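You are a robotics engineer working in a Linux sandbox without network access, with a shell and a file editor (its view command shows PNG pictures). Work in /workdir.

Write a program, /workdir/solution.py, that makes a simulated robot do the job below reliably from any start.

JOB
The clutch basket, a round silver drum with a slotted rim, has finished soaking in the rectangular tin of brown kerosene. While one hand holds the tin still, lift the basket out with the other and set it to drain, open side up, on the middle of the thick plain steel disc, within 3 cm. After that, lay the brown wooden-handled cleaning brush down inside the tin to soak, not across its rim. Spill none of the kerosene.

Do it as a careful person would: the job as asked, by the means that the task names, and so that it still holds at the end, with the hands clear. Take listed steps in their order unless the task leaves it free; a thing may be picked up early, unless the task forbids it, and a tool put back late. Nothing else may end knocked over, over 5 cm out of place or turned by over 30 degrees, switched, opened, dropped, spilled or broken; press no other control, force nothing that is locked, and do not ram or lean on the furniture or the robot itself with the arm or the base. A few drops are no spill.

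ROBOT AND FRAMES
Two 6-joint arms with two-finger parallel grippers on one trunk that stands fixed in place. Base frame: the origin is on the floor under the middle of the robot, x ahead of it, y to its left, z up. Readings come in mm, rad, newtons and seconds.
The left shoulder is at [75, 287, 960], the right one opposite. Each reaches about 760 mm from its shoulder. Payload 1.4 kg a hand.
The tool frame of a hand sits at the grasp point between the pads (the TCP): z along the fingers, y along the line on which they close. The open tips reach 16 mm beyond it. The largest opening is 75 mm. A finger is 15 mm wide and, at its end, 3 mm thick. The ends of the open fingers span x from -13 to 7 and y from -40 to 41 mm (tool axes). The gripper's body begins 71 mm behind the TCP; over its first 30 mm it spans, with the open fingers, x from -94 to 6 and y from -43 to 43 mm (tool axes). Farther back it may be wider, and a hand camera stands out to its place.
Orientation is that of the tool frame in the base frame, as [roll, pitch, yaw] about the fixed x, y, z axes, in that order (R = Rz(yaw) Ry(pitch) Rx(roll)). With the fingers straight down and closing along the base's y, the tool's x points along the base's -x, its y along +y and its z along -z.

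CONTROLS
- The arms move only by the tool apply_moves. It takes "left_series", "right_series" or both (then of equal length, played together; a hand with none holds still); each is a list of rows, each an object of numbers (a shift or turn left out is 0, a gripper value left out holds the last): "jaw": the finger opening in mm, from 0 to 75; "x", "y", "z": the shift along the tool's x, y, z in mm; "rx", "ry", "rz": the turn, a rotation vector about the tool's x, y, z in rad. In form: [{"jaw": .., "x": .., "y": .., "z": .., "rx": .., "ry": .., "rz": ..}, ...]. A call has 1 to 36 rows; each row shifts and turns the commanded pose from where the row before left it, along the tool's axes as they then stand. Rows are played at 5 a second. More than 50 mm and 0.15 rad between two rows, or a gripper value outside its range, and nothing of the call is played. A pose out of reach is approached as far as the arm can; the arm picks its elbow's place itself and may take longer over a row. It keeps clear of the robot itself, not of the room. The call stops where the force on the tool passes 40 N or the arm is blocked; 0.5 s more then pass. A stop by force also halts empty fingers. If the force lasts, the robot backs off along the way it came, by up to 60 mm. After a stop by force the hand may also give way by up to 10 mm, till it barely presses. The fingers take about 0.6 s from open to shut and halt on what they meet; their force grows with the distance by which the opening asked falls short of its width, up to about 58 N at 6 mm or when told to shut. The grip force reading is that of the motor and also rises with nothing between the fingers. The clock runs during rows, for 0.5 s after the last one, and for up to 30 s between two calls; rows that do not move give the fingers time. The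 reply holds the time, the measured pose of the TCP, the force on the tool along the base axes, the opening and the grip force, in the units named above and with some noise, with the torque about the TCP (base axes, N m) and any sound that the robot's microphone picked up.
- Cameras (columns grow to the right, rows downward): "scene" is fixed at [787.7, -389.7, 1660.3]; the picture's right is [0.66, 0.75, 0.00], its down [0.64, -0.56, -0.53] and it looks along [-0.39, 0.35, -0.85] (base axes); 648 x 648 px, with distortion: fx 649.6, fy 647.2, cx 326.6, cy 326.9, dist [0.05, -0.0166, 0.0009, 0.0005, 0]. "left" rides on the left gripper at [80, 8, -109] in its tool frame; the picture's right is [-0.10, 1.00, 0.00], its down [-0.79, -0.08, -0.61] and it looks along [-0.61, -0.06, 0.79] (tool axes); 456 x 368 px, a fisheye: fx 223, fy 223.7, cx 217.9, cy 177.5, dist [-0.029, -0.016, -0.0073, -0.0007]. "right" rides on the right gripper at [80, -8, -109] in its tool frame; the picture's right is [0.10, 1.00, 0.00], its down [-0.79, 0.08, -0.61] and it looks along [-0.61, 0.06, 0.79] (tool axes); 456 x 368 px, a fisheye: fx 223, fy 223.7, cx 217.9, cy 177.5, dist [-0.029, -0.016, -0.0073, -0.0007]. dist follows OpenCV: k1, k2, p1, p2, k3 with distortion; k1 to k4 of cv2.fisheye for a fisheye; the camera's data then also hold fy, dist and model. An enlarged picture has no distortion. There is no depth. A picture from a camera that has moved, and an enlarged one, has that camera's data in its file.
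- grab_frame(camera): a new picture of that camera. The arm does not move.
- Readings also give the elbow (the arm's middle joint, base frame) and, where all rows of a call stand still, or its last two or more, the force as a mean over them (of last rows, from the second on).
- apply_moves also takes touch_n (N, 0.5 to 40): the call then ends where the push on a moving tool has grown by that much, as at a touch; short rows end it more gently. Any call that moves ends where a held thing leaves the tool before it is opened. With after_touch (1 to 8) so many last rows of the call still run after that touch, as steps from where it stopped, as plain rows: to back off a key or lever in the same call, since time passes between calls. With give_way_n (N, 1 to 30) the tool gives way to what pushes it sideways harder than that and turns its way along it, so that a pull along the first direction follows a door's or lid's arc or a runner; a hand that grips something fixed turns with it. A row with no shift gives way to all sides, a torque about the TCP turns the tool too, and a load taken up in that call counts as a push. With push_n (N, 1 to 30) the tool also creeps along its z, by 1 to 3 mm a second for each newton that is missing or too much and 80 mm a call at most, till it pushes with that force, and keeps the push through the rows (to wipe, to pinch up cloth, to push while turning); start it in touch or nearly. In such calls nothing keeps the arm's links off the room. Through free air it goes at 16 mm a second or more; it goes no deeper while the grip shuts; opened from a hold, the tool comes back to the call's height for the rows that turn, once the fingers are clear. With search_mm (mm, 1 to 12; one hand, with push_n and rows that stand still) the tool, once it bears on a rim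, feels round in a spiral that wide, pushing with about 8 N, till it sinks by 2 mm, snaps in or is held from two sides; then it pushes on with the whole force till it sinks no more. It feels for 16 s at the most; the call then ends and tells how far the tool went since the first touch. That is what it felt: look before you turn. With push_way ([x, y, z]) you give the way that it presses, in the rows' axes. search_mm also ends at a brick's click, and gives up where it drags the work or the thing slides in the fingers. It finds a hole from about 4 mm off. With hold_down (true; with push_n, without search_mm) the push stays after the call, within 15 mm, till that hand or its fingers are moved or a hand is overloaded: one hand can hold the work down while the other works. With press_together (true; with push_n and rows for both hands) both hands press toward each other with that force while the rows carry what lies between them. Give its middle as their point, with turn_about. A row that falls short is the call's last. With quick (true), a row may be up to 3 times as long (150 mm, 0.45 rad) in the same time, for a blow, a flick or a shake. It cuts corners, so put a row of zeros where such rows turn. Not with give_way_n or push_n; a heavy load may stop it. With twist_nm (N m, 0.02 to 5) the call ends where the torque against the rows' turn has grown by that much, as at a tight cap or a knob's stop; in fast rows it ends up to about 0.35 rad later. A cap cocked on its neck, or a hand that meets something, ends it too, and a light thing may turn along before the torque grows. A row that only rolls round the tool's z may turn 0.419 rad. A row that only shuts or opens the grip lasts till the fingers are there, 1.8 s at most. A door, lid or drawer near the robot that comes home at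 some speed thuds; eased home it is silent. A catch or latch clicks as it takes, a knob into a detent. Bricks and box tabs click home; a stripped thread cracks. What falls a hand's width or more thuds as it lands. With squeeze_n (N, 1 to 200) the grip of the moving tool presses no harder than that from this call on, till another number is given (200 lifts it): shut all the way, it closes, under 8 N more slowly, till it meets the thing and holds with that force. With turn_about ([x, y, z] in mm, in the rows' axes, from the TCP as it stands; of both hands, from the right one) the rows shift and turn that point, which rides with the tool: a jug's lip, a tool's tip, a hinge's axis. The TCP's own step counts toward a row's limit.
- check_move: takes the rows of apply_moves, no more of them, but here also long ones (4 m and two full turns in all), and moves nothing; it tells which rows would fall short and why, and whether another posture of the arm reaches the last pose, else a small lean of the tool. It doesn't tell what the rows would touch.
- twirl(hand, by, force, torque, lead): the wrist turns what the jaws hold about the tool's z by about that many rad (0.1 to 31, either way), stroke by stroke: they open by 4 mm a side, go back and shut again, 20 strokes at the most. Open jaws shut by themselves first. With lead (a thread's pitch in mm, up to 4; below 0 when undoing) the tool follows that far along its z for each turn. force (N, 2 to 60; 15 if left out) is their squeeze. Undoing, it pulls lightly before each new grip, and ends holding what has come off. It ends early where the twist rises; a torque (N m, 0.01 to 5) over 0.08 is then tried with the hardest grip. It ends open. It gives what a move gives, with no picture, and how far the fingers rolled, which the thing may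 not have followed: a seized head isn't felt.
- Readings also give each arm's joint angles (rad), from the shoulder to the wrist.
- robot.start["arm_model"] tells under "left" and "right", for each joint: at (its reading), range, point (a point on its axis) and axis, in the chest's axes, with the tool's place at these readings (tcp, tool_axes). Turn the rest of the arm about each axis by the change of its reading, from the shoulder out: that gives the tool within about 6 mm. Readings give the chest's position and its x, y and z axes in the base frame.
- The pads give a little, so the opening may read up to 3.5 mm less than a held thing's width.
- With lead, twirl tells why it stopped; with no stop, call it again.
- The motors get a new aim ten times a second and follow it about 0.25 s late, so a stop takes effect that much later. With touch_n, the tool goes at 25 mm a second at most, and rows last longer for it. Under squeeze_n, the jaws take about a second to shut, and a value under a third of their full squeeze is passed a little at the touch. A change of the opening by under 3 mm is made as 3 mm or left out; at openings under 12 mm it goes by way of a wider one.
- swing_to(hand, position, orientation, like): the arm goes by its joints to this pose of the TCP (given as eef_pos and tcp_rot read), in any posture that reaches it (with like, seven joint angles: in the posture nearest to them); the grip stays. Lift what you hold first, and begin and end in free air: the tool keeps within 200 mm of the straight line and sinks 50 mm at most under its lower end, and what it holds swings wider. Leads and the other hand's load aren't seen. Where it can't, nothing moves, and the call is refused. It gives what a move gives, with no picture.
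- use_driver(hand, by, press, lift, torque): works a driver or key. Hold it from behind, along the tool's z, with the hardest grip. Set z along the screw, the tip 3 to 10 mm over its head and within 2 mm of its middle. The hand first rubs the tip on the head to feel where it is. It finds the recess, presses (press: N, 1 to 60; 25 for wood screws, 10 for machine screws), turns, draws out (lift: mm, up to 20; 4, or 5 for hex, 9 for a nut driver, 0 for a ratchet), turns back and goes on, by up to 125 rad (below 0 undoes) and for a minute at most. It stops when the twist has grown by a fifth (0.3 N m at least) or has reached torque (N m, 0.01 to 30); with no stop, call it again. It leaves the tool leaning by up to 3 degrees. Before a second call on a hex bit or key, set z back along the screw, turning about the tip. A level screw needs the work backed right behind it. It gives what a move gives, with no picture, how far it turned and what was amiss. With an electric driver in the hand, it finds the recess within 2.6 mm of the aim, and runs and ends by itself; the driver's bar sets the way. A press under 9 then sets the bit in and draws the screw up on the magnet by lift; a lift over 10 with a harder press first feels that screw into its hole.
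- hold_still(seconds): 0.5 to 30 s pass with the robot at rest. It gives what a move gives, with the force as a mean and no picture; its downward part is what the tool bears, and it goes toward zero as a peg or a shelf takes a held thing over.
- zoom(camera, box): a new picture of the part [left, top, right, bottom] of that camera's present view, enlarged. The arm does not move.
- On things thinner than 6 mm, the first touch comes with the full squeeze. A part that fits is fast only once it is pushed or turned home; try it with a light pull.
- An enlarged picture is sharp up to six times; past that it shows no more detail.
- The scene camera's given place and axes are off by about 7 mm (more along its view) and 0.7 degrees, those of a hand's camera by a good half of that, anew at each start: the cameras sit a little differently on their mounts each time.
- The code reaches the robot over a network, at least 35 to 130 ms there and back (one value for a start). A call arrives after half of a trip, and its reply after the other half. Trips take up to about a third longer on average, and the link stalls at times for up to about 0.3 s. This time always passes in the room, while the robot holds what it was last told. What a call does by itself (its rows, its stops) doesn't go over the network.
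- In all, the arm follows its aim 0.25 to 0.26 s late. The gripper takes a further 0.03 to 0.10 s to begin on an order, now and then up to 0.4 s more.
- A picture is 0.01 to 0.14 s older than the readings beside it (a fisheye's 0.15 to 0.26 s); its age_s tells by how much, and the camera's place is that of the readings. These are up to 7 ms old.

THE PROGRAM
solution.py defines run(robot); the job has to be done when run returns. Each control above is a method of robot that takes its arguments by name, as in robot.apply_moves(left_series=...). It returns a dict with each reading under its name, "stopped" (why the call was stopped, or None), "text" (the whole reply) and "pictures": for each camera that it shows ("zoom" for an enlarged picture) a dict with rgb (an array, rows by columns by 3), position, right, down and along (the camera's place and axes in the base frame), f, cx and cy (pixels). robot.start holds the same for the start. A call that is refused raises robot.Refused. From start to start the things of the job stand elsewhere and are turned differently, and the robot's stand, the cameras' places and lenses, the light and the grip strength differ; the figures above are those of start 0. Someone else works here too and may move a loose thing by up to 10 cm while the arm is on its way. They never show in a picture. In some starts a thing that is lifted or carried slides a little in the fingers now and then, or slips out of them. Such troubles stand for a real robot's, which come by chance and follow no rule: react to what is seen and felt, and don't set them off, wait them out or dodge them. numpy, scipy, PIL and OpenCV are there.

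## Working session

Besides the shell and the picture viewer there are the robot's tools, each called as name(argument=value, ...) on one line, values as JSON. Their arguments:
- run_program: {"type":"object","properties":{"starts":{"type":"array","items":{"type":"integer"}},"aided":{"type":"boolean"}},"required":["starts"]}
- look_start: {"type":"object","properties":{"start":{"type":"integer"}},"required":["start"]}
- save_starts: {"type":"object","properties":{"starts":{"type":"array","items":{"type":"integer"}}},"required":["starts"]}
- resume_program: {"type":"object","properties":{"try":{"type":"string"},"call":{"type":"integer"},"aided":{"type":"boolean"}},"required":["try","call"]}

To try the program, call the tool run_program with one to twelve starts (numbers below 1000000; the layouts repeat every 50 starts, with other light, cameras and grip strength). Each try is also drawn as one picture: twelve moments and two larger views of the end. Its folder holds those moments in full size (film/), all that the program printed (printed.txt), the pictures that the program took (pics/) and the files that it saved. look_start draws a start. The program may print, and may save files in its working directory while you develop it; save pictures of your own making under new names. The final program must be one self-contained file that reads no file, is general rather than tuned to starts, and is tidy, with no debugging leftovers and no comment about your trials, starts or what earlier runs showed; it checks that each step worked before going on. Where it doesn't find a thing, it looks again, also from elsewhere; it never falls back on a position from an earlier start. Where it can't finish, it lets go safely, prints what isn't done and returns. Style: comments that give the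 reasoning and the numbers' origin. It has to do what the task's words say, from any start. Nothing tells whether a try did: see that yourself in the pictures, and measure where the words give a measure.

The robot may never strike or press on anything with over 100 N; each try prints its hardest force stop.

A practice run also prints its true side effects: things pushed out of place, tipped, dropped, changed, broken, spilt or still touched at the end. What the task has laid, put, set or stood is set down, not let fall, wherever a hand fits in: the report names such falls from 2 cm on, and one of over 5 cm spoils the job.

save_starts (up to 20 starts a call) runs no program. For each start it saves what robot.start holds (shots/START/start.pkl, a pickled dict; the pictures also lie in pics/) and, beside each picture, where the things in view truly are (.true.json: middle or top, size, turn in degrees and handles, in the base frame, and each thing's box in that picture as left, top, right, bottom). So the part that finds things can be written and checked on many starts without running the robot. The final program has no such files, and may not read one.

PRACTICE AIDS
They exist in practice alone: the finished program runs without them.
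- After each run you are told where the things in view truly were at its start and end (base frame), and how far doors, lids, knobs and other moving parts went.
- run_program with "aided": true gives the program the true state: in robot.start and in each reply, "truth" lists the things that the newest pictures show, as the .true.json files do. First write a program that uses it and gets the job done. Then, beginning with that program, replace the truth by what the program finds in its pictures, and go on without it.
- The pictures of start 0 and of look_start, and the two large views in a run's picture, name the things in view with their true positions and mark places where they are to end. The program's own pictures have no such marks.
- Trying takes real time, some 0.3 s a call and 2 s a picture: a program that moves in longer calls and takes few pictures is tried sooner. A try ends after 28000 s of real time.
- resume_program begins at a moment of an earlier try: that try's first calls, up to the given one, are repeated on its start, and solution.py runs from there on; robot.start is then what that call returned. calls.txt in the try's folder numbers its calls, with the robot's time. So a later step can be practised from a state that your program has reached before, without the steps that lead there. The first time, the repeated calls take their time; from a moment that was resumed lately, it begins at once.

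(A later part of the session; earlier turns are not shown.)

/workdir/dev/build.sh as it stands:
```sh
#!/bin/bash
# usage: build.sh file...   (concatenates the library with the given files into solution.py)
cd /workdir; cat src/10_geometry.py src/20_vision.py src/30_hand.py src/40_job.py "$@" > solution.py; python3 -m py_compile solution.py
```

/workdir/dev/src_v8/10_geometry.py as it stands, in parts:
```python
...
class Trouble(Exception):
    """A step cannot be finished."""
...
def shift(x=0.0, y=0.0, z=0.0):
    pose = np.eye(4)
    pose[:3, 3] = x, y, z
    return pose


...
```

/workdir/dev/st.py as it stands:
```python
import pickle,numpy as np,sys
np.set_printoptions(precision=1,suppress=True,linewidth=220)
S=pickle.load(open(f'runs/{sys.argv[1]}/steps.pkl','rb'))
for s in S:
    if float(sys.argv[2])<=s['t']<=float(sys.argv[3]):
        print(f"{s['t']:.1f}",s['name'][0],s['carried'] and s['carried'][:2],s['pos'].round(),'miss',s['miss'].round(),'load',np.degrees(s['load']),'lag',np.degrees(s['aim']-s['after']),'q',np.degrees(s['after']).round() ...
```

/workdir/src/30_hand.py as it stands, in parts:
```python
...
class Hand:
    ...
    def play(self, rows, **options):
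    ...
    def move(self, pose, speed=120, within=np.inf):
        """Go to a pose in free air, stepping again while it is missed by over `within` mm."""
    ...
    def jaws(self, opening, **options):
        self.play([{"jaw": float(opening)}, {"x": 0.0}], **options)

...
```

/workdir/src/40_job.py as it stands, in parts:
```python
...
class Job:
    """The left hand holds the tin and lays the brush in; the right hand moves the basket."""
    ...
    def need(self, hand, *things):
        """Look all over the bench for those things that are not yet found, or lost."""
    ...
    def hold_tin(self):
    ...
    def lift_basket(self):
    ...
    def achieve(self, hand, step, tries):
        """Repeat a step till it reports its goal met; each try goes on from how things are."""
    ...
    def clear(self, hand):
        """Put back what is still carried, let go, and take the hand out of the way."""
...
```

run_program(starts=[0,1,2,3,5,7,9,11], aided=true)

```text
start 0: the program ran to its end; ended at 71 s after 43 calls; force stops 0; side effects: wash tin is still touched; basket was dropped, not set down; clutch basket was let fall 8 cm into its place; picture: runs/034_start0/film.png
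truly, at the start (base frame, mm): clutch basket middle [560.0, 20.0, 785.0], turned -90.0 degrees; kerosene wash tin middle [560.0, 20.0, 797.0], turned -90.0 degrees; steel anvil disc middle [532.0, -298.0, 773.0], turned -87.0 degrees; cleaning brush middle [501.0, 243.0, 767.0], turned 112.0 degrees
truly, at the end (base frame, mm): clutch basket middle [551.0, -8.0, 785.0], turned -86.0 degrees; kerosene wash tin middle [561.0, 19.0, 797.0], turned -90.0 degrees; steel anvil disc middle [532.0, -298.0, 773.0], turned -87.0 degrees; cleaning brush middle [501.0, 243.0, 767.0], turned 112.0 degrees; gear shift shaft middle [739.0, -143.0, 766.0], turned -90.0 degrees; main bearing ring middle [982.0, -24.0, 886.0], turned to 0.0 degrees (shut 0.0, open 360.0); crankshaft middle [982.0, -24.0, 883.0], turned -90.0 degrees; connecting rod middle [991.0, -61.0, 851.0], turned to 0.0 degrees (shut 0.0, open 360.0); lower bearing ring middle [982.0, -24.0, 816.0], turned to 0.0 degrees (shut 0.0, open 360.0); flywheel rotor middle [982.0, -24.0, 786.0], turned -90.0 degrees
truly, parts that move: connecting rod turns from 0 (shut) to 360 (open) degrees: 0 at the start, 0 to 0 on the way, 0 at the end; main bearing ring turns from 0 (shut) to 360 (open) degrees: 0 at the start, 0 to 0 on the way, 0 at the end; lower bearing ring turns from 0 (shut) to 360 (open) degrees: 0 at the start, 0 to 0 on the way, 0 at the end
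stopped in row 7 (right hand): the held thing left the tool; the commanded pose is now the measured one 0.0

start 1: the program ran to its end; ended at 70 s after 42 calls; force stops 0; side effects: wash tin is still touched; basket was dropped, not set down; clutch basket was let fall 8 cm into its place; picture: runs/034_start1/film.png
truly, at the start (base frame, mm): clutch basket middle [610.0, -30.0, 785.0], turned -90.0 degrees; kerosene wash tin middle [610.0, -30.0, 797.0], turned -90.0 degrees; steel anvil disc middle [662.0, -244.0, 773.0], turned 113.0 degrees; cleaning brush middle [684.0, 243.0, 767.0], turned 105.0 degrees
truly, at the end (base frame, mm): clutch basket middle [601.0, -59.0, 785.0], turned -83.0 degrees; kerosene wash tin middle [611.0, -31.0, 797.0], turned -90.0 degrees; steel anvil disc middle [662.0, -244.0, 773.0], turned 113.0 degrees; cleaning brush middle [684.0, 243.0, 767.0], turned 105.0 degrees; gear shift shaft middle [789.0, -193.0, 766.0], turned -90.0 degrees; main bearing ring middle [1032.0, -74.0, 886.0], turned to 0.0 degrees (shut 0.0, open 360.0); crankshaft middle [1032.0, -74.0, 883.0], turned -90.0 degrees; connecting rod middle [1041.0, -111.0, 851.0], turned to 0.0 degrees (shut 0.0, open 360.0); lower bearing ring middle [1032.0, -74.0, 816.0], turned to 0.0 degrees (shut 0.0, open 360.0); flywheel rotor middle [1032.0, -74.0, 786.0], turned -90.0 degrees
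truly, parts that move: main bearing ring turns from 0 (shut) to 360 (open) degrees: 0 at the start, 0 to 0 on the way, 0 at the end; connecting rod turns from 0 (shut) to 360 (open) degrees: 0 at the start, 0 to 0 on the way, 0 at the end; lower bearing ring turns from 0 (shut) to 360 (open) degrees: 0 at the start, 0 to 0 on the way, 0 at the end
stopped in row 4 (right hand): the held thing left the tool; the commanded pose is now the measured one 0.0

start 2: the program ran to its end; ended at 77 s after 47 calls; force stops 0; side effects: wash tin is still touched; basket was dropped, not set down; clutch basket was let fall 7 cm into its place; picture: runs/034_start2/film.png
truly, at the start (base frame, mm): clutch basket middle [610.0, 20.0, 785.0], turned -90.0 degrees; kerosene wash tin middle [610.0, 20.0, 797.0], turned -90.0 degrees; steel anvil disc middle [612.0, -326.0, 773.0], turned 150.0 degrees; cleaning brush middle [512.0, 241.0, 767.0], turned -125.0 degrees
truly, at the end (base frame, mm): clutch basket middle [608.0, -8.0, 785.0], turned -128.0 degrees; kerosene wash tin middle [610.0, 20.0, 797.0], turned -90.0 degrees; steel anvil disc middle [612.0, -326.0, 773.0], turned 150.0 degrees; cleaning brush middle [512.0, 241.0, 767.0], turned -125.0 degrees; gear shift shaft middle [789.0, -143.0, 766.0], turned -90.0 degrees; main bearing ring middle [1032.0, -24.0, 886.0], turned to 0.0 degrees (shut 0.0, open 360.0); crankshaft middle [1032.0, -24.0, 883.0], turned -90.0 degrees; lower bearing ring middle [1032.0, -24.0, 816.0], turned to 0.0 degrees (shut 0.0, open 360.0); connecting rod middle [1041.0, -61.0, 851.0], turned to 0.0 degrees (shut 0.0, open 360.0)
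truly, parts that move: main bearing ring turns from 0 (shut) to 360 (open) degrees: 0 at the start, 0 to 0 on the way, 0 at the end; lower bearing ring turns from 0 (shut) to 360 (open) degrees: 0 at the start, 0 to 0 on the way, 0 at the end; connecting rod turns from 0 (shut) to 360 (open) degrees: 0 at the start, 0 to 0 on the way, 0 at the end
stopped in row 8 (right hand): the held thing left the tool; the commanded pose is now the measured one 0.0

start 3: the program crashed; ended at 57 s after 26 calls; force stops 0; side effects: wash tin is still touched; picture: runs/034_start3/film.png
truly, at the start (base frame, mm): clutch basket middle [610.0, 70.0, 785.0], turned -90.0 degrees; kerosene wash tin middle [610.0, 70.0, 797.0], turned -90.0 degrees; steel anvil disc middle [605.0, -290.0, 773.0], turned 153.0 degrees; cleaning brush middle [489.0, 348.0, 767.0], turned -129.0 degrees
truly, at the end (base frame, mm): clutch basket middle [610.0, 70.0, 785.0], turned -90.0 degrees; kerosene wash tin middle [610.0, 70.0, 797.0], turned -90.0 degrees; steel anvil disc middle [605.0, -290.0, 773.0], turned 153.0 degrees; cleaning brush middle [489.0, 348.0, 767.0], turned -129.0 degrees; gear shift shaft middle [789.0, -93.0, 766.0], turned -90.0 degrees; flywheel rotor middle [1032.0, 26.0, 786.0], turned -90.0 degrees; crankshaft middle [1032.0, 26.0, 883.0], turned -90.0 degrees; cylinder head middle [1017.0, 193.0, 806.0], turned -93.0 degrees
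truly, parts that move: main bearing ring turns from 0 (shut) to 360 (open) degrees: 0 at the start, 0 to 0 on the way, 0 at the end; lower bearing ring turns from 0 (shut) to 360 (open) degrees: 0 at the start, 0 to 0 on the way, 0 at the end; connecting rod turns from 0 (shut) to 360 (open) degrees: 0 at the start, 0 to 0 on the way, 0 at the end
Traceback (most recent call last):
  File "solution.py", line 1476, in run
    job.lift_basket()
    ~~~~~~~~~~~~~~~^^
  File "solution.py", line 1321, in lift_basket
    self.pick(hand, basket, grasp, widest=10, feel=lean(basket.pose) < 10)
    ~~~~~~~~~^^^^^^^^^^^^^^^^^^^^^^^^^^^^^^^^^^^^^^^^^^^^^^^^^^^^^^^^^^^^^
  File "solution.py", line 1240, in pick
    hand.lower(shift(*6 * up) @ grasp)
    ~~~~~~~~~~^^^^^^^^^^^^^^^^^^^^^^^^
  File "solution.py", line 823, in lower
    raise Trouble(f"something is in the way of the {self.name} hand")
<run_path>.Trouble: something is in the way of the right hand

start 5: the program crashed; ended at 60 s after 34 calls; force stops 0; side effects: wash tin is still touched; picture: runs/034_start5/film.png
truly, at the start (base frame, mm): clutch basket middle [560.0, 20.0, 785.0], turned -90.0 degrees; kerosene wash tin middle [560.0, 20.0, 797.0], turned -90.0 degrees; steel anvil disc middle [426.0, -174.0, 773.0], turned 10.0 degrees; cleaning brush middle [499.0, 276.0, 767.0], turned 40.0 degrees
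truly, at the end (base frame, mm): clutch basket middle [555.0, 14.0, 785.0], turned -89.0 degrees; kerosene wash tin middle [560.0, 20.0, 797.0], turned -90.0 degrees; steel anvil disc middle [426.0, -174.0, 773.0], turned 10.0 degrees; cleaning brush middle [499.0, 276.0, 767.0], turned 40.0 degrees; gear shift shaft middle [739.0, -143.0, 766.0], turned -90.0 degrees; crankshaft middle [982.0, -24.0, 883.0], turned -90.0 degrees; lower bearing ring middle [982.0, -24.0, 816.0], turned to 0.0 degrees (shut 0.0, open 360.0); connecting rod middle [991.0, -61.0, 851.0], turned to 0.0 degrees (shut 0.0, open 360.0); flywheel rotor middle [982.0, -24.0, 786.0], turned -90.0 degrees
truly, parts that move: connecting rod turns from 0 (shut) to 360 (open) degrees: 0 at the start, 0 to 0 on the way, 0 at the end; lower bearing ring turns from 0 (shut) to 360 (open) degrees: 0 at the start, 0 to 0 on the way, 0 at the end
Traceback (most recent call last):
  File "solution.py", line 1476, in run
    job.lift_basket()
    ~~~~~~~~~~~~~~~^^
  File "solution.py", line 1324, in lift_basket
    hand.move(pose, 60, within=4)
    ~~~~~~~~~^^^^^^^^^^^^^^^^^^^^
  File "solution.py", line 782, in move
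    self.learn(self.step_to(pose, speed))
               ~~~~~~~~~~~~^^^^^^^^^^^^^
  File "solution.py", line 749, in step_to
    self.drive(self.forward(aim)[0], speed)
    ~~~~~~~~~~^^^^^^^^^^^^^^^^^^^^^^^^^^^^^
  File "solution.py", line 734, in drive
    self.play(rows[first:first + 36])
    ~~~~~~~~~^^^^^^^^^^^^^^^^^^^^^^^^
  File "solution.py", line 718, in play
    raise Trouble(f"the {self.name} hand stopped short: {stop}")
<run_path>.Trouble: the right hand stopped short: stopped in row 3 (right hand): the held thing left the tool; the commanded pose is now the measured one

start 7: the program crashed; ended at 57 s after 34 calls; force stops 0; side effects: wash tin is still touched; picture: runs/034_start7/film.png
truly, at the start (base frame, mm): clutch basket middle [510.0, 20.0, 785.0], turned -90.0 degrees; kerosene wash tin middle [510.0, 20.0, 797.0], turned -90.0 degrees; steel anvil disc middle [484.0, -268.0, 773.0], turned 126.0 degrees; cleaning brush middle [453.0, 388.0, 767.0], turned -71.0 degrees
truly, at the end (base frame, mm): clutch basket middle [503.0, 11.0, 785.0], turned -88.0 degrees; kerosene wash tin middle [511.0, 19.0, 797.0], turned -90.0 degrees; steel anvil disc middle [484.0, -268.0, 773.0], turned 126.0 degrees; cleaning brush middle [453.0, 388.0, 767.0], turned -71.0 degrees; gear shift shaft middle [689.0, -143.0, 766.0], turned -90.0 degrees; crankshaft middle [932.0, -24.0, 883.0], turned -90.0 degrees; flywheel rotor middle [932.0, -24.0, 786.0], turned -90.0 degrees
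truly, parts that move: connecting rod turns from 0 (shut) to 360 (open) degrees: 0 at the start, 0 to 0 on the way, 0 at the end
Traceback (most recent call last):
  File "solution.py", line 1476, in run
    job.lift_basket()
    ~~~~~~~~~~~~~~~^^
  File "solution.py", line 1324, in lift_basket
    hand.move(pose, 60, within=4)
    ~~~~~~~~~^^^^^^^^^^^^^^^^^^^^
  File "solution.py", line 782, in move
    self.learn(self.step_to(pose, speed))
               ~~~~~~~~~~~~^^^^^^^^^^^^^
  File "solution.py", line 749, in step_to
    self.drive(self.forward(aim)[0], speed)
    ~~~~~~~~~~^^^^^^^^^^^^^^^^^^^^^^^^^^^^^
  File "solution.py", line 734, in drive
    self.play(rows[first:first + 36])
    ~~~~~~~~~^^^^^^^^^^^^^^^^^^^^^^^^
  File "solution.py", line 718, in play
    raise Trouble(f"the {self.name} hand stopped short: {stop}")
<run_path>.Trouble: the right hand stopped short: stopped in row 3 (right hand): the held thing left the tool; the commanded pose is now the measured one

start 9: the program ran to its end; ended at 69 s after 40 calls; force stops 0; side effects: wash tin is still touched; basket was dropped, not set down; clutch basket was let fall 6 cm into its place; picture: runs/034_start9/film.png
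truly, at the start (base frame, mm): clutch basket middle [560.0, -30.0, 785.0], turned -90.0 degrees; kerosene wash tin middle [560.0, -30.0, 797.0], turned -90.0 degrees; steel anvil disc middle [569.0, -414.0, 773.0], turned -135.0 degrees; cleaning brush middle [590.0, 191.0, 767.0], turned 1.0 degrees
truly, at the end (base frame, mm): clutch basket middle [553.0, -60.0, 785.0], turned -74.0 degrees; kerosene wash tin middle [560.0, -30.0, 797.0], turned -90.0 degrees; steel anvil disc middle [569.0, -414.0, 773.0], turned -135.0 degrees; cleaning brush middle [590.0, 191.0, 767.0], turned 1.0 degrees; gear shift shaft middle [739.0, -193.0, 766.0], turned -90.0 degrees; crankshaft middle [982.0, -74.0, 883.0], turned -90.0 degrees
stopped in row 8 (right hand): the held thing left the tool; the commanded pose is now the measured one 0.0

start 11: the program ran to its end; ended at 76 s after 40 calls; force stops 0; side effects: spilled 276 ml or g; wash tin is still touched; basket was dropped, not set down; something was spilt; clutch basket was let fall 6 cm into its place; picture: runs/034_start11/film.png
truly, at the start (base frame, mm): clutch basket middle [510.0, 70.0, 785.0], turned -90.0 degrees; kerosene wash tin middle [510.0, 70.0, 797.0], turned -90.0 degrees; steel anvil disc middle [560.0, -204.0, 773.0], turned -160.0 degrees; cleaning brush middle [499.0, 315.0, 767.0], turned -178.0 degrees
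truly, at the end (base frame, mm): clutch basket middle [505.0, 39.0, 785.0], turned -80.0 degrees; kerosene wash tin middle [511.0, 67.0, 797.0], turned -91.0 degrees; steel anvil disc middle [560.0, -204.0, 773.0], turned -160.0 degrees; cleaning brush middle [502.0, 315.0, 767.0], turned -178.0 degrees; gear shift shaft middle [689.0, -93.0, 766.0], turned -90.0 degrees; crankshaft middle [932.0, 26.0, 883.0], turned -90.0 degrees; connecting rod middle [941.0, -11.0, 851.0], turned to 0.0 degrees (shut 0.0, open 360.0); flywheel rotor middle [932.0, 26.0, 786.0], turned -90.0 degrees
truly, parts that move: connecting rod turns from 0 (shut) to 360 (open) degrees: 0 at the start, 0 to 0 on the way, 0 at the end
None 12.6
kept 12.8
```

```bash
cd /workdir && for r in 017 018 019 020 021 022 023 024 025 026 030 031; do n=$(ls -d runs/${r}_* 2>/dev/null | wc -l); echo -n "$r ($n): "; for d in runs/${r}_*; do a=$(grep -c "right hand stopped short.*held thing" $d/printed.txt 2>/dev/null); b=$(grep -c "left hand stopped short.*held thing" $d/printed.txt 2>/dev/null); w=$(grep -c "in the way" $d/printed.txt 2>/dev/null); [ "$a$b$w" != "000" ] && echo -n "${d##*start}:R$a/L$b/W$w "; done; echo; done; ls -d runs/*_start5 runs/*_start7 runs/*_start3 | tr '\n' ' '
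cat > dev/exp10.py <<'EOF'

def run(robot):
    job = Job(robot)
    try:
        job.need(job.left, job.tin); job.need(job.right, job.basket, job.disc)
        job.hold_tin(); job.lift_basket()
    except Trouble as t: print(t)
EOF
dev/build.sh dev/exp10.py dev/wrap.py
```

```text
017 (1): 1:R1/L0/W0 
018 (1): 1:R1/L0/W0 
019 (12): 1:R3/L1/W1 10:R0/L3/W1 18:R1/L1/W1 28:R0/L1/W0 
020 (12): 
021 (1): 1:R0/L2/W0 
022 (8): 23:R1/L0/W2 
023 (12): 1:R1/L2/W0 10:R1/L0/W0 12:R0/L1/W0 38:R0/L4/W0 
024 (12): 10:R1/L1/W0 56:R0/L1/W0 59:R0/L1/W0 65:R0/L1/W0 
025 (12): 74:R1/L0/W0 75:R0/L1/W0 
026 (12): 100:R1/L1/W0 102:R0/L0/W1 112:R0/L1/W0 113:R1/L2/W4 133:R0/L0/W1 
030 (8): 102:R1/L2/W0 
031 (12): 107:R1/L0/W0 119:R6/L0/W0 121:R1/L0/W0 138:R1/L1/W0 213:R0/L1/W0 
runs/009_start5 runs/015_start3 runs/020_start5 runs/020_start7 runs/023_start3 runs/034_start3 runs/034_start5 runs/034_start7 
```

run_program(starts=[3], aided=true)

```text
start 3: the program ran to its end; ended at 56 s after 28 calls; force stops 0; side effects: wash tin is still touched; picture: runs/035_start3/film.png
truly, at the start (base frame, mm): clutch basket middle [610.0, 70.0, 785.0], turned -90.0 degrees; kerosene wash tin middle [610.0, 70.0, 797.0], turned -90.0 degrees; steel anvil disc middle [605.0, -290.0, 773.0], turned 153.0 degrees; cleaning brush middle [489.0, 348.0, 767.0], turned -129.0 degrees
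truly, at the end (base frame, mm): clutch basket middle [611.0, 69.0, 785.0], turned -90.0 degrees; kerosene wash tin middle [611.0, 69.0, 797.0], turned -90.0 degrees; steel anvil disc middle [605.0, -290.0, 773.0], turned 153.0 degrees; cleaning brush middle [489.0, 348.0, 767.0], turned -129.0 degrees; gear shift shaft middle [789.0, -93.0, 766.0], turned -90.0 degrees; cylinder head middle [1017.0, 193.0, 806.0], turned -93.0 degrees
truly, parts that move: main bearing ring turns from 0 (shut) to 360 (open) degrees: 0 at the start, 0 to 0 on the way, 0 at the end; lower bearing ring turns from 0 (shut) to 360 (open) degrees: 0 at the start, 0 to 0 on the way, 0 at the end; connecting rod turns from 0 (shut) to 360 (open) degrees: 0 at the start, 0 to 0 on the way, 0 at the end
something is in the way of the right hand
```

```bash
cd /workdir && cut -c1-170 runs/035_start3/log.txt; python3 dev/st.py 035_start3 35 70 | cut -c1-200; echo; head -16 runs/023_start3/log.txt | cut -c1-170 | tail -10
```

```text
  0.0 #0 spot tin scene m0.76 [617.8  80.5 835. ] y-0 p-0 r0 hand [ 0.   0.   7.3  0.  -0.  -0. ] T[610.0, 70.0, 797.0] y-90.0 s0
  0.0 #1 spot basket scene m0.80 [618.   82.8 807. ] y-0 p-0 r0 hand [ 0.  0.  3.  0. -0. -0.] T[610.0, 70.0, 785.0] y-90.0 s0
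  0.0 #2 spot disc scene m0.82 [ 613.4 -272.4  786. ] y-0 p-0 r0 hand [ 0.   0.   2.4  0.  -0.  -0. ] T[605.0, -290.0, 773.0] y153.0 s0
  4.2 left plan [568.5 184.9 825. ] az-0 t37
  9.8 #3 spot tin left m0.75 [619.9  76.  835. ] y-0 p-0 r0 hand [-3.4  7.   7.5  0.  -0.7  0.4] T[610.0, 70.0, 797.0] y-90.0 s0
 18.0 #4 spot tin left m0.71 [618.5  76.  835. ] y-0 p-0 r0 hand [ 0.1  0.  -0.5  0.2  0.4  0.1] T[610.0, 70.0, 797.0] y-90.0 s0
 21.1 left lowered [569.1 180.3 825. ] az-0 t37 [ 0.6 -0.2 -1.4  0.2  0.3 -0.2]
 25.0 left grip 3.5
 26.4 right plan [633.7  24.2 798.6] az15 t50
 30.7 #5 spot tin right m0.62 [616.6  66.3 835. ] y1 p-0 r0 hand [-5.1 -0.8 12.6  1.3 -1.   1.5] T[611.0, 70.0, 797.0] y-90.0 s0
 30.7 #6 spot basket right m0.75 [617.4  66.5 807. ] y1 p-0 r0 hand [ 0.   0.1 -0.5 -0.3 -0.3 -0. ] T[611.0, 69.0, 785.0] y-90.0 s0
 39.2 #7 spot tin right m0.69 [615.5  66.9 835. ] y1 p-0 r0 hand [ 0.1 -0.   0.7  0.3  0.2 -0. ] T[611.0, 70.0, 797.0] y-90.0 s0
 39.2 #8 spot basket right m0.76 [616.2  66.4 807. ] y1 p-0 r0 hand [ 0.1 -0.  -0.5 -0.4 -0.3 -0. ] T[611.0, 69.0, 785.0] y-90.0 s0
 43.8 #9 spot tin right m0.54 [614.9  66.1 835. ] y2 p-0 r0 hand [ 0.   0.  -1.6  0.1  0.3 -0.1] T[611.0, 70.0, 797.0] y-90.0 s0
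 43.8 #10 spot tin right m0.54 [615.6  66.5 835. ] y2 p-0 r0 hand [-0.2  0.6 -0.7 -0.3  0.8 -0.6] T[611.0, 70.0, 797.0] y-90.0 s0
 43.8 #11 spot basket right m0.74 [616.   66.2 807. ] y1 p-0 r0 hand [ 0.   0.   0.1 -0.3 -0.3  0.1] T[611.0, 69.0, 785.0] y-90.0 s0
 55.6   ! lower something is in the way of the right hand
 55.6 cpu 25
38.2 r None [591.  -4. 921.] miss [ 2.  1.  3.  0. -1. -0.] load [-0.1  0.2 -0.1 -0.2  0.   0. ] lag [-0.3  0.9  0.3 -0.1 -0.3 -0.3] q [ 32.  48.  63.  21. 103.  11.]
39.2 r None [591.  -4. 921.] miss [ 1.  1.  0.  0. -0. -0.] load [-0.1  0.3 -0.1 -0.2  0.  -0. ] lag [-0.1  0.9 -0.1  0.6 -0.  -0.2] q [ 32.  48.  63.  21. 103.  11.]
41.8 r None [619.   8. 900.] miss [-1. -0. -2. -0.  0.  0.] load [-0.1  0.3 -0.1  0.3  0.  -0. ] lag [-0.3  0.7 -0.3  0.2 -0.2 -0.3] q [ 31.  59.  49.  26. 102.  11.]
42.8 r None [633.   8. 881.] miss [-1. -1. -4. -0.  1. -0.] load [-0.1  0.3 -0.1  0.3  0.  -0. ] lag [-0.2  0.4 -0.   0.  -0.3 -0.3] q [ 30.  64.  42.  26. 102.  10.]
43.8 r None [633.   8. 881.] miss [-1.  0. -1. -0.  1. -0.] load [-0.1  0.3 -0.1  0.3 -0.1 -0. ] lag [-0.1 -0.8  1.4 -1.2 -0.2 -0.1] q [ 30.  65.  42.  27. 102.  10.]
51.8 r None [633.   8. 854.] miss [-0. -1.  1.  0. -0.  0.] load [-0.1 -0.2  1.  -0.8 -0.1 -0. ] lag [-0.1  1.   0.2 -0.3 -0.2 -0.1] q [ 30.  65.  47.  21. 102.  10.]
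53.2 r None [633.   8. 829.] miss [-1. -0. -5. -0.  0. -0.] load [-0.1  0.4  0.6 -0.7 -0.1 -0. ] lag [-0.2  0.7  0.5 -0.5 -0.2 -0.1] q [ 30.  67.  49.  16. 102.  10.]
54.6 r None [633.   8. 805.] miss [ 5.  4. 11.  1. -2.  0.] load [-0.1  0.4  0.6 -0.7 -0.1 -0. ] lag [-0.3  1.7  0.7  0.5 -0.4 -0.3] q [ 30.  68.  51.  11. 102.  10.]
55.6 r None [633.   8. 805.] miss [ 4.  5.  9.  1. -2.  0.] load [-0.2  1.1  0.6  0.1 -0.1 -0. ] lag [-0.3  2.2  0.   2.   0.1 -0.2] q [ 30.  68.  51.  11. 101.  10.]

 17.2 #5 spot tin left m0.68 [620.3  74.8 835. ] y0 p-0 r0 hand [-0.1  0.1  1.   0.   0.4 -0.1] T[610.0, 70.0, 797.0] y-90.0 s0
 20.2 left lowered [570.1 178.7 825. ] az0 t37 [ 0.3  0.6 -1.6 -0.2 -0.1 -0.1]
 24.1 left grip 3.5
 25.5 right plan [633.7  24.3 799. ] az15 t47
 29.8 #6 spot tin right m0.58 [620.4  69.7 835. ] y0 p-0 r0 hand [-0.3  3.6 10.7  1.3 -1.2  0.2] T[610.0, 70.0, 797.0] y-90.0 s0
 29.8 #7 spot basket right m0.71 [621.5  71.5 807. ] y0 p-0 r0 hand [-0.2  0.7  0.5 -0.2 -0.2  0.1] T[610.0, 70.0, 785.0] y-90.0 s0
 36.5 #8 spot tin right m0.46 [621.2  75.8 835. ] y0 p-0 r0 hand [ 0.3 -0.2 -0.8  0.3  0.5 -0.3] T[610.0, 70.0, 797.0] y-90.0 s0
 36.5 #9 spot basket right m0.66 [622.   70.9 807. ] y0 p-0 r0 hand [-0.   0.   0.4 -0.7 -0.4  0. ] T[610.0, 70.0, 785.0] y-90.0 s0
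 36.5 right plan [606.7  12.2 798.6] az-15 t50
 41.0 #10 spot tin right m0.63 [618.   67.1 835. ] y1 p-0 r0 hand [ 0.   0.1  0.9 -0.4  0.1  0.1] T[610.0, 70.0, 797.0] y-90.0 s0
```

```bash
cd /workdir && cat > dev/exp9.py <<'EOF'

# development only: drop test from the top of the lift, to compare ways of holding the tin
def run(robot):
    job = Job(robot); drops = []
    g = np.random.default_rng(int(abs(robot.start['left_eef_pos'][0]) * 10))
    job.need(job.left, job.tin); job.need(job.right, job.basket, job.disc)
    hold = job.hold_tin
    def hold_tin():
        hold()
        if FIRM: job.left.jaws(0, squeeze_n=200)
        return True
    job.hold_tin = hold_tin
    def step():
        if len(drops) == 4: return True
        job.lift_basket(); h = job.right
        if not h.carried: return False
        h.move(shift(g.uniform(-3, 3), g.uniform(-20, 3), 0) @ h.pose, 60)
        drops.append(1)
        h.play([dict(jaw=0.)] + [dict(x=0.)] * 12, squeeze_n=1)
        h.jaws(20); h.opening = 0
        raise Trouble('dropped')
    global print
    say, print = print, lambda *a: None
    try: job.achieve(job.right, step, tries=14)
    except Trouble as t: say(t)
    say(len(drops), 'drops')
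    job.clear(job.right); job.clear(job.left)
FIRM = True
EOF
dev/build.sh dev/exp9.py
```

```text
(no output)
```

run_program(starts=[11,21,31,61,74,57], aided=true)

```text
start 11: the program ran to its end; ended at 344 s after 240 calls; force stops 0; side effects: none; picture: runs/036_start11/film.png
truly, at the start (base frame, mm): clutch basket middle [510.0, 70.0, 785.0], turned -90.0 degrees; kerosene wash tin middle [510.0, 70.0, 797.0], turned -90.0 degrees; steel anvil disc middle [560.0, -204.0, 773.0], turned -160.0 degrees; cleaning brush middle [499.0, 315.0, 767.0], turned -178.0 degrees
truly, at the end (base frame, mm): clutch basket middle [511.0, 65.0, 785.0], turned -100.0 degrees; kerosene wash tin middle [512.0, 65.0, 797.0], turned -89.0 degrees; steel anvil disc middle [560.0, -204.0, 773.0], turned -160.0 degrees; cleaning brush middle [499.0, 315.0, 767.0], turned -178.0 degrees
truly, parts that move: connecting rod turns from 0 (shut) to 360 (open) degrees: 0 at the start, 0 to 0 on the way, 0 at the end; main bearing ring turns from 0 (shut) to 360 (open) degrees: 0 at the start, 0 to 0 on the way, 0 at the end; lower bearing ring turns from 0 (shut) to 360 (open) degrees: 0 at the start, 0 to 0 on the way, 0 at the end
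the right hand stopped short: out of reach
2 drops

start 21: the program ran to its end; ended at 1391 s after 567 calls; force stops 0; side effects: spilled 619 ml or g; wash tin was pushed out of place; basket was dropped, not set down; something was spilt; clutch basket was let fall 7 cm into its place; picture: runs/036_start21/film.png
truly, at the start (base frame, mm): clutch basket middle [510.0, 20.0, 785.0], turned -90.0 degrees; kerosene wash tin middle [510.0, 20.0, 797.0], turned -90.0 degrees; steel anvil disc middle [379.0, -242.0, 773.0], turned 27.0 degrees; cleaning brush middle [378.0, 260.0, 767.0], turned -98.0 degrees
truly, at the end (base frame, mm): clutch basket middle [527.0, 68.0, 785.0], turned -94.0 degrees; kerosene wash tin middle [530.0, 89.0, 797.0], turned -97.0 degrees; steel anvil disc middle [379.0, -242.0, 773.0], turned 27.0 degrees; cleaning brush middle [381.0, 259.0, 767.0], turned -97.0 degrees
truly, parts that move: connecting rod turns from 0 (shut) to 360 (open) degrees: 0 at the start, 0 to 0 on the way, 0 at the end; main bearing ring turns from 0 (shut) to 360 (open) degrees: 0 at the start, 0 to 0 on the way, -0 at the end; lower bearing ring turns from 0 (shut) to 360 (open) degrees: 0 at the start, 0 to 0 on the way, 0 at the end
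4 drops

start 31: the program ran to its end; ended at 365 s after 205 calls; force stops 0; side effects: spilled 375 ml or g; basket was dropped, not set down; something was spilt; clutch basket was let fall 7 cm into its place; picture: runs/036_start31/film.png
truly, at the start (base frame, mm): clutch basket middle [510.0, -30.0, 785.0], turned -90.0 degrees; kerosene wash tin middle [510.0, -30.0, 797.0], turned -90.0 degrees; steel anvil disc middle [531.0, -349.0, 773.0], turned 134.0 degrees; cleaning brush middle [563.0, 196.0, 767.0], turned 141.0 degrees
truly, at the end (base frame, mm): clutch basket middle [524.0, -76.0, 785.0], turned -57.0 degrees; kerosene wash tin middle [515.0, -47.0, 797.0], turned -88.0 degrees; steel anvil disc middle [531.0, -349.0, 773.0], turned 134.0 degrees; cleaning brush middle [565.0, 196.0, 767.0], turned 142.0 degrees
truly, parts that move: connecting rod turns from 0 (shut) to 360 (open) degrees: 0 at the start, 0 to 0 on the way, 0 at the end; main bearing ring turns from 0 (shut) to 360 (open) degrees: 0 at the start, 0 to 0 on the way, 0 at the end; lower bearing ring turns from 0 (shut) to 360 (open) degrees: 0 at the start, 0 to 0 on the way, 0 at the end
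4 drops

start 61: the program ran to its end; ended at 379 s after 209 calls; force stops 0; side effects: spilled 177 ml or g; basket was dropped, not set down; something was spilt; clutch basket was let fall 9 cm into its place; picture: runs/036_start61/film.png
truly, at the start (base frame, mm): clutch basket middle [510.0, 70.0, 785.0], turned -90.0 degrees; kerosene wash tin middle [510.0, 70.0, 797.0], turned -90.0 degrees; steel anvil disc middle [560.0, -204.0, 773.0], turned -160.0 degrees; cleaning brush middle [499.0, 315.0, 767.0], turned -178.0 degrees
truly, at the end (base frame, mm): clutch basket middle [518.0, 27.0, 785.0], turned -75.0 degrees; kerosene wash tin middle [511.0, 56.0, 797.0], turned -90.0 degrees; steel anvil disc middle [560.0, -204.0, 773.0], turned -160.0 degrees; cleaning brush middle [499.0, 315.0, 767.0], turned -178.0 degrees
truly, parts that move: connecting rod turns from 0 (shut) to 360 (open) degrees: 0 at the start, 0 to 0 on the way, 0 at the end; main bearing ring turns from 0 (shut) to 360 (open) degrees: 0 at the start, 0 to 0 on the way, 0 at the end; lower bearing ring turns from 0 (shut) to 360 (open) degrees: 0 at the start, 0 to 0 on the way, 0 at the end
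4 drops

start 74: the program ran to its end; ended at 629 s after 285 calls; force stops 0; side effects: spilled 593 ml or g; basket was dropped, not set down; something was spilt; clutch basket was let fall 7 cm into its place; picture: runs/036_start74/film.png
truly, at the start (base frame, mm): clutch basket middle [510.0, 70.0, 785.0], turned -90.0 degrees; kerosene wash tin middle [510.0, 70.0, 797.0], turned -90.0 degrees; steel anvil disc middle [567.0, -153.0, 773.0], turned -134.0 degrees; cleaning brush middle [431.0, 424.0, 767.0], turned -106.0 degrees
truly, at the end (base frame, mm): clutch basket middle [511.0, 28.0, 785.0], turned -86.0 degrees; kerosene wash tin middle [517.0, 53.0, 797.0], turned -89.0 degrees; steel anvil disc middle [567.0, -153.0, 773.0], turned -134.0 degrees; cleaning brush middle [430.0, 424.0, 767.0], turned -106.0 degrees
truly, parts that move: main bearing ring turns from 0 (shut) to 360 (open) degrees: 0 at the start, 0 to 0 on the way, 0 at the end; connecting rod turns from 0 (shut) to 360 (open) degrees: 0 at the start, 0 to 0 on the way, 0 at the end; lower bearing ring turns from 0 (shut) to 360 (open) degrees: 0 at the start, 0 to 0 on the way, 0 at the end
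4 drops

start 57: the program ran to its end; ended at 319 s after 203 calls; force stops 0; side effects: spilled 259 ml or g; basket was dropped, not set down; something was spilt; clutch basket was let fall 9 cm into its place; picture: runs/036_start57/film.png
truly, at the start (base frame, mm): clutch basket middle [510.0, 20.0, 785.0], turned -90.0 degrees; kerosene wash tin middle [510.0, 20.0, 797.0], turned -90.0 degrees; steel anvil disc middle [484.0, -268.0, 773.0], turned 126.0 degrees; cleaning brush middle [453.0, 388.0, 767.0], turned -71.0 degrees
truly, at the end (base frame, mm): clutch basket middle [512.0, -16.0, 785.0], turned -76.0 degrees; kerosene wash tin middle [513.0, 9.0, 797.0], turned -89.0 degrees; steel anvil disc middle [484.0, -268.0, 773.0], turned 126.0 degrees; cleaning brush middle [455.0, 389.0, 767.0], turned -70.0 degrees
truly, parts that move: connecting rod turns from 0 (shut) to 360 (open) degrees: 0 at the start, 0 to 0 on the way, 0 at the end; main bearing ring turns from 0 (shut) to 360 (open) degrees: 0 at the start, 0 to 0 on the way, 0 at the end; lower bearing ring turns from 0 (shut) to 360 (open) degrees: 0 at the start, 0 to 0 on the way, 0 at the end
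4 drops
```

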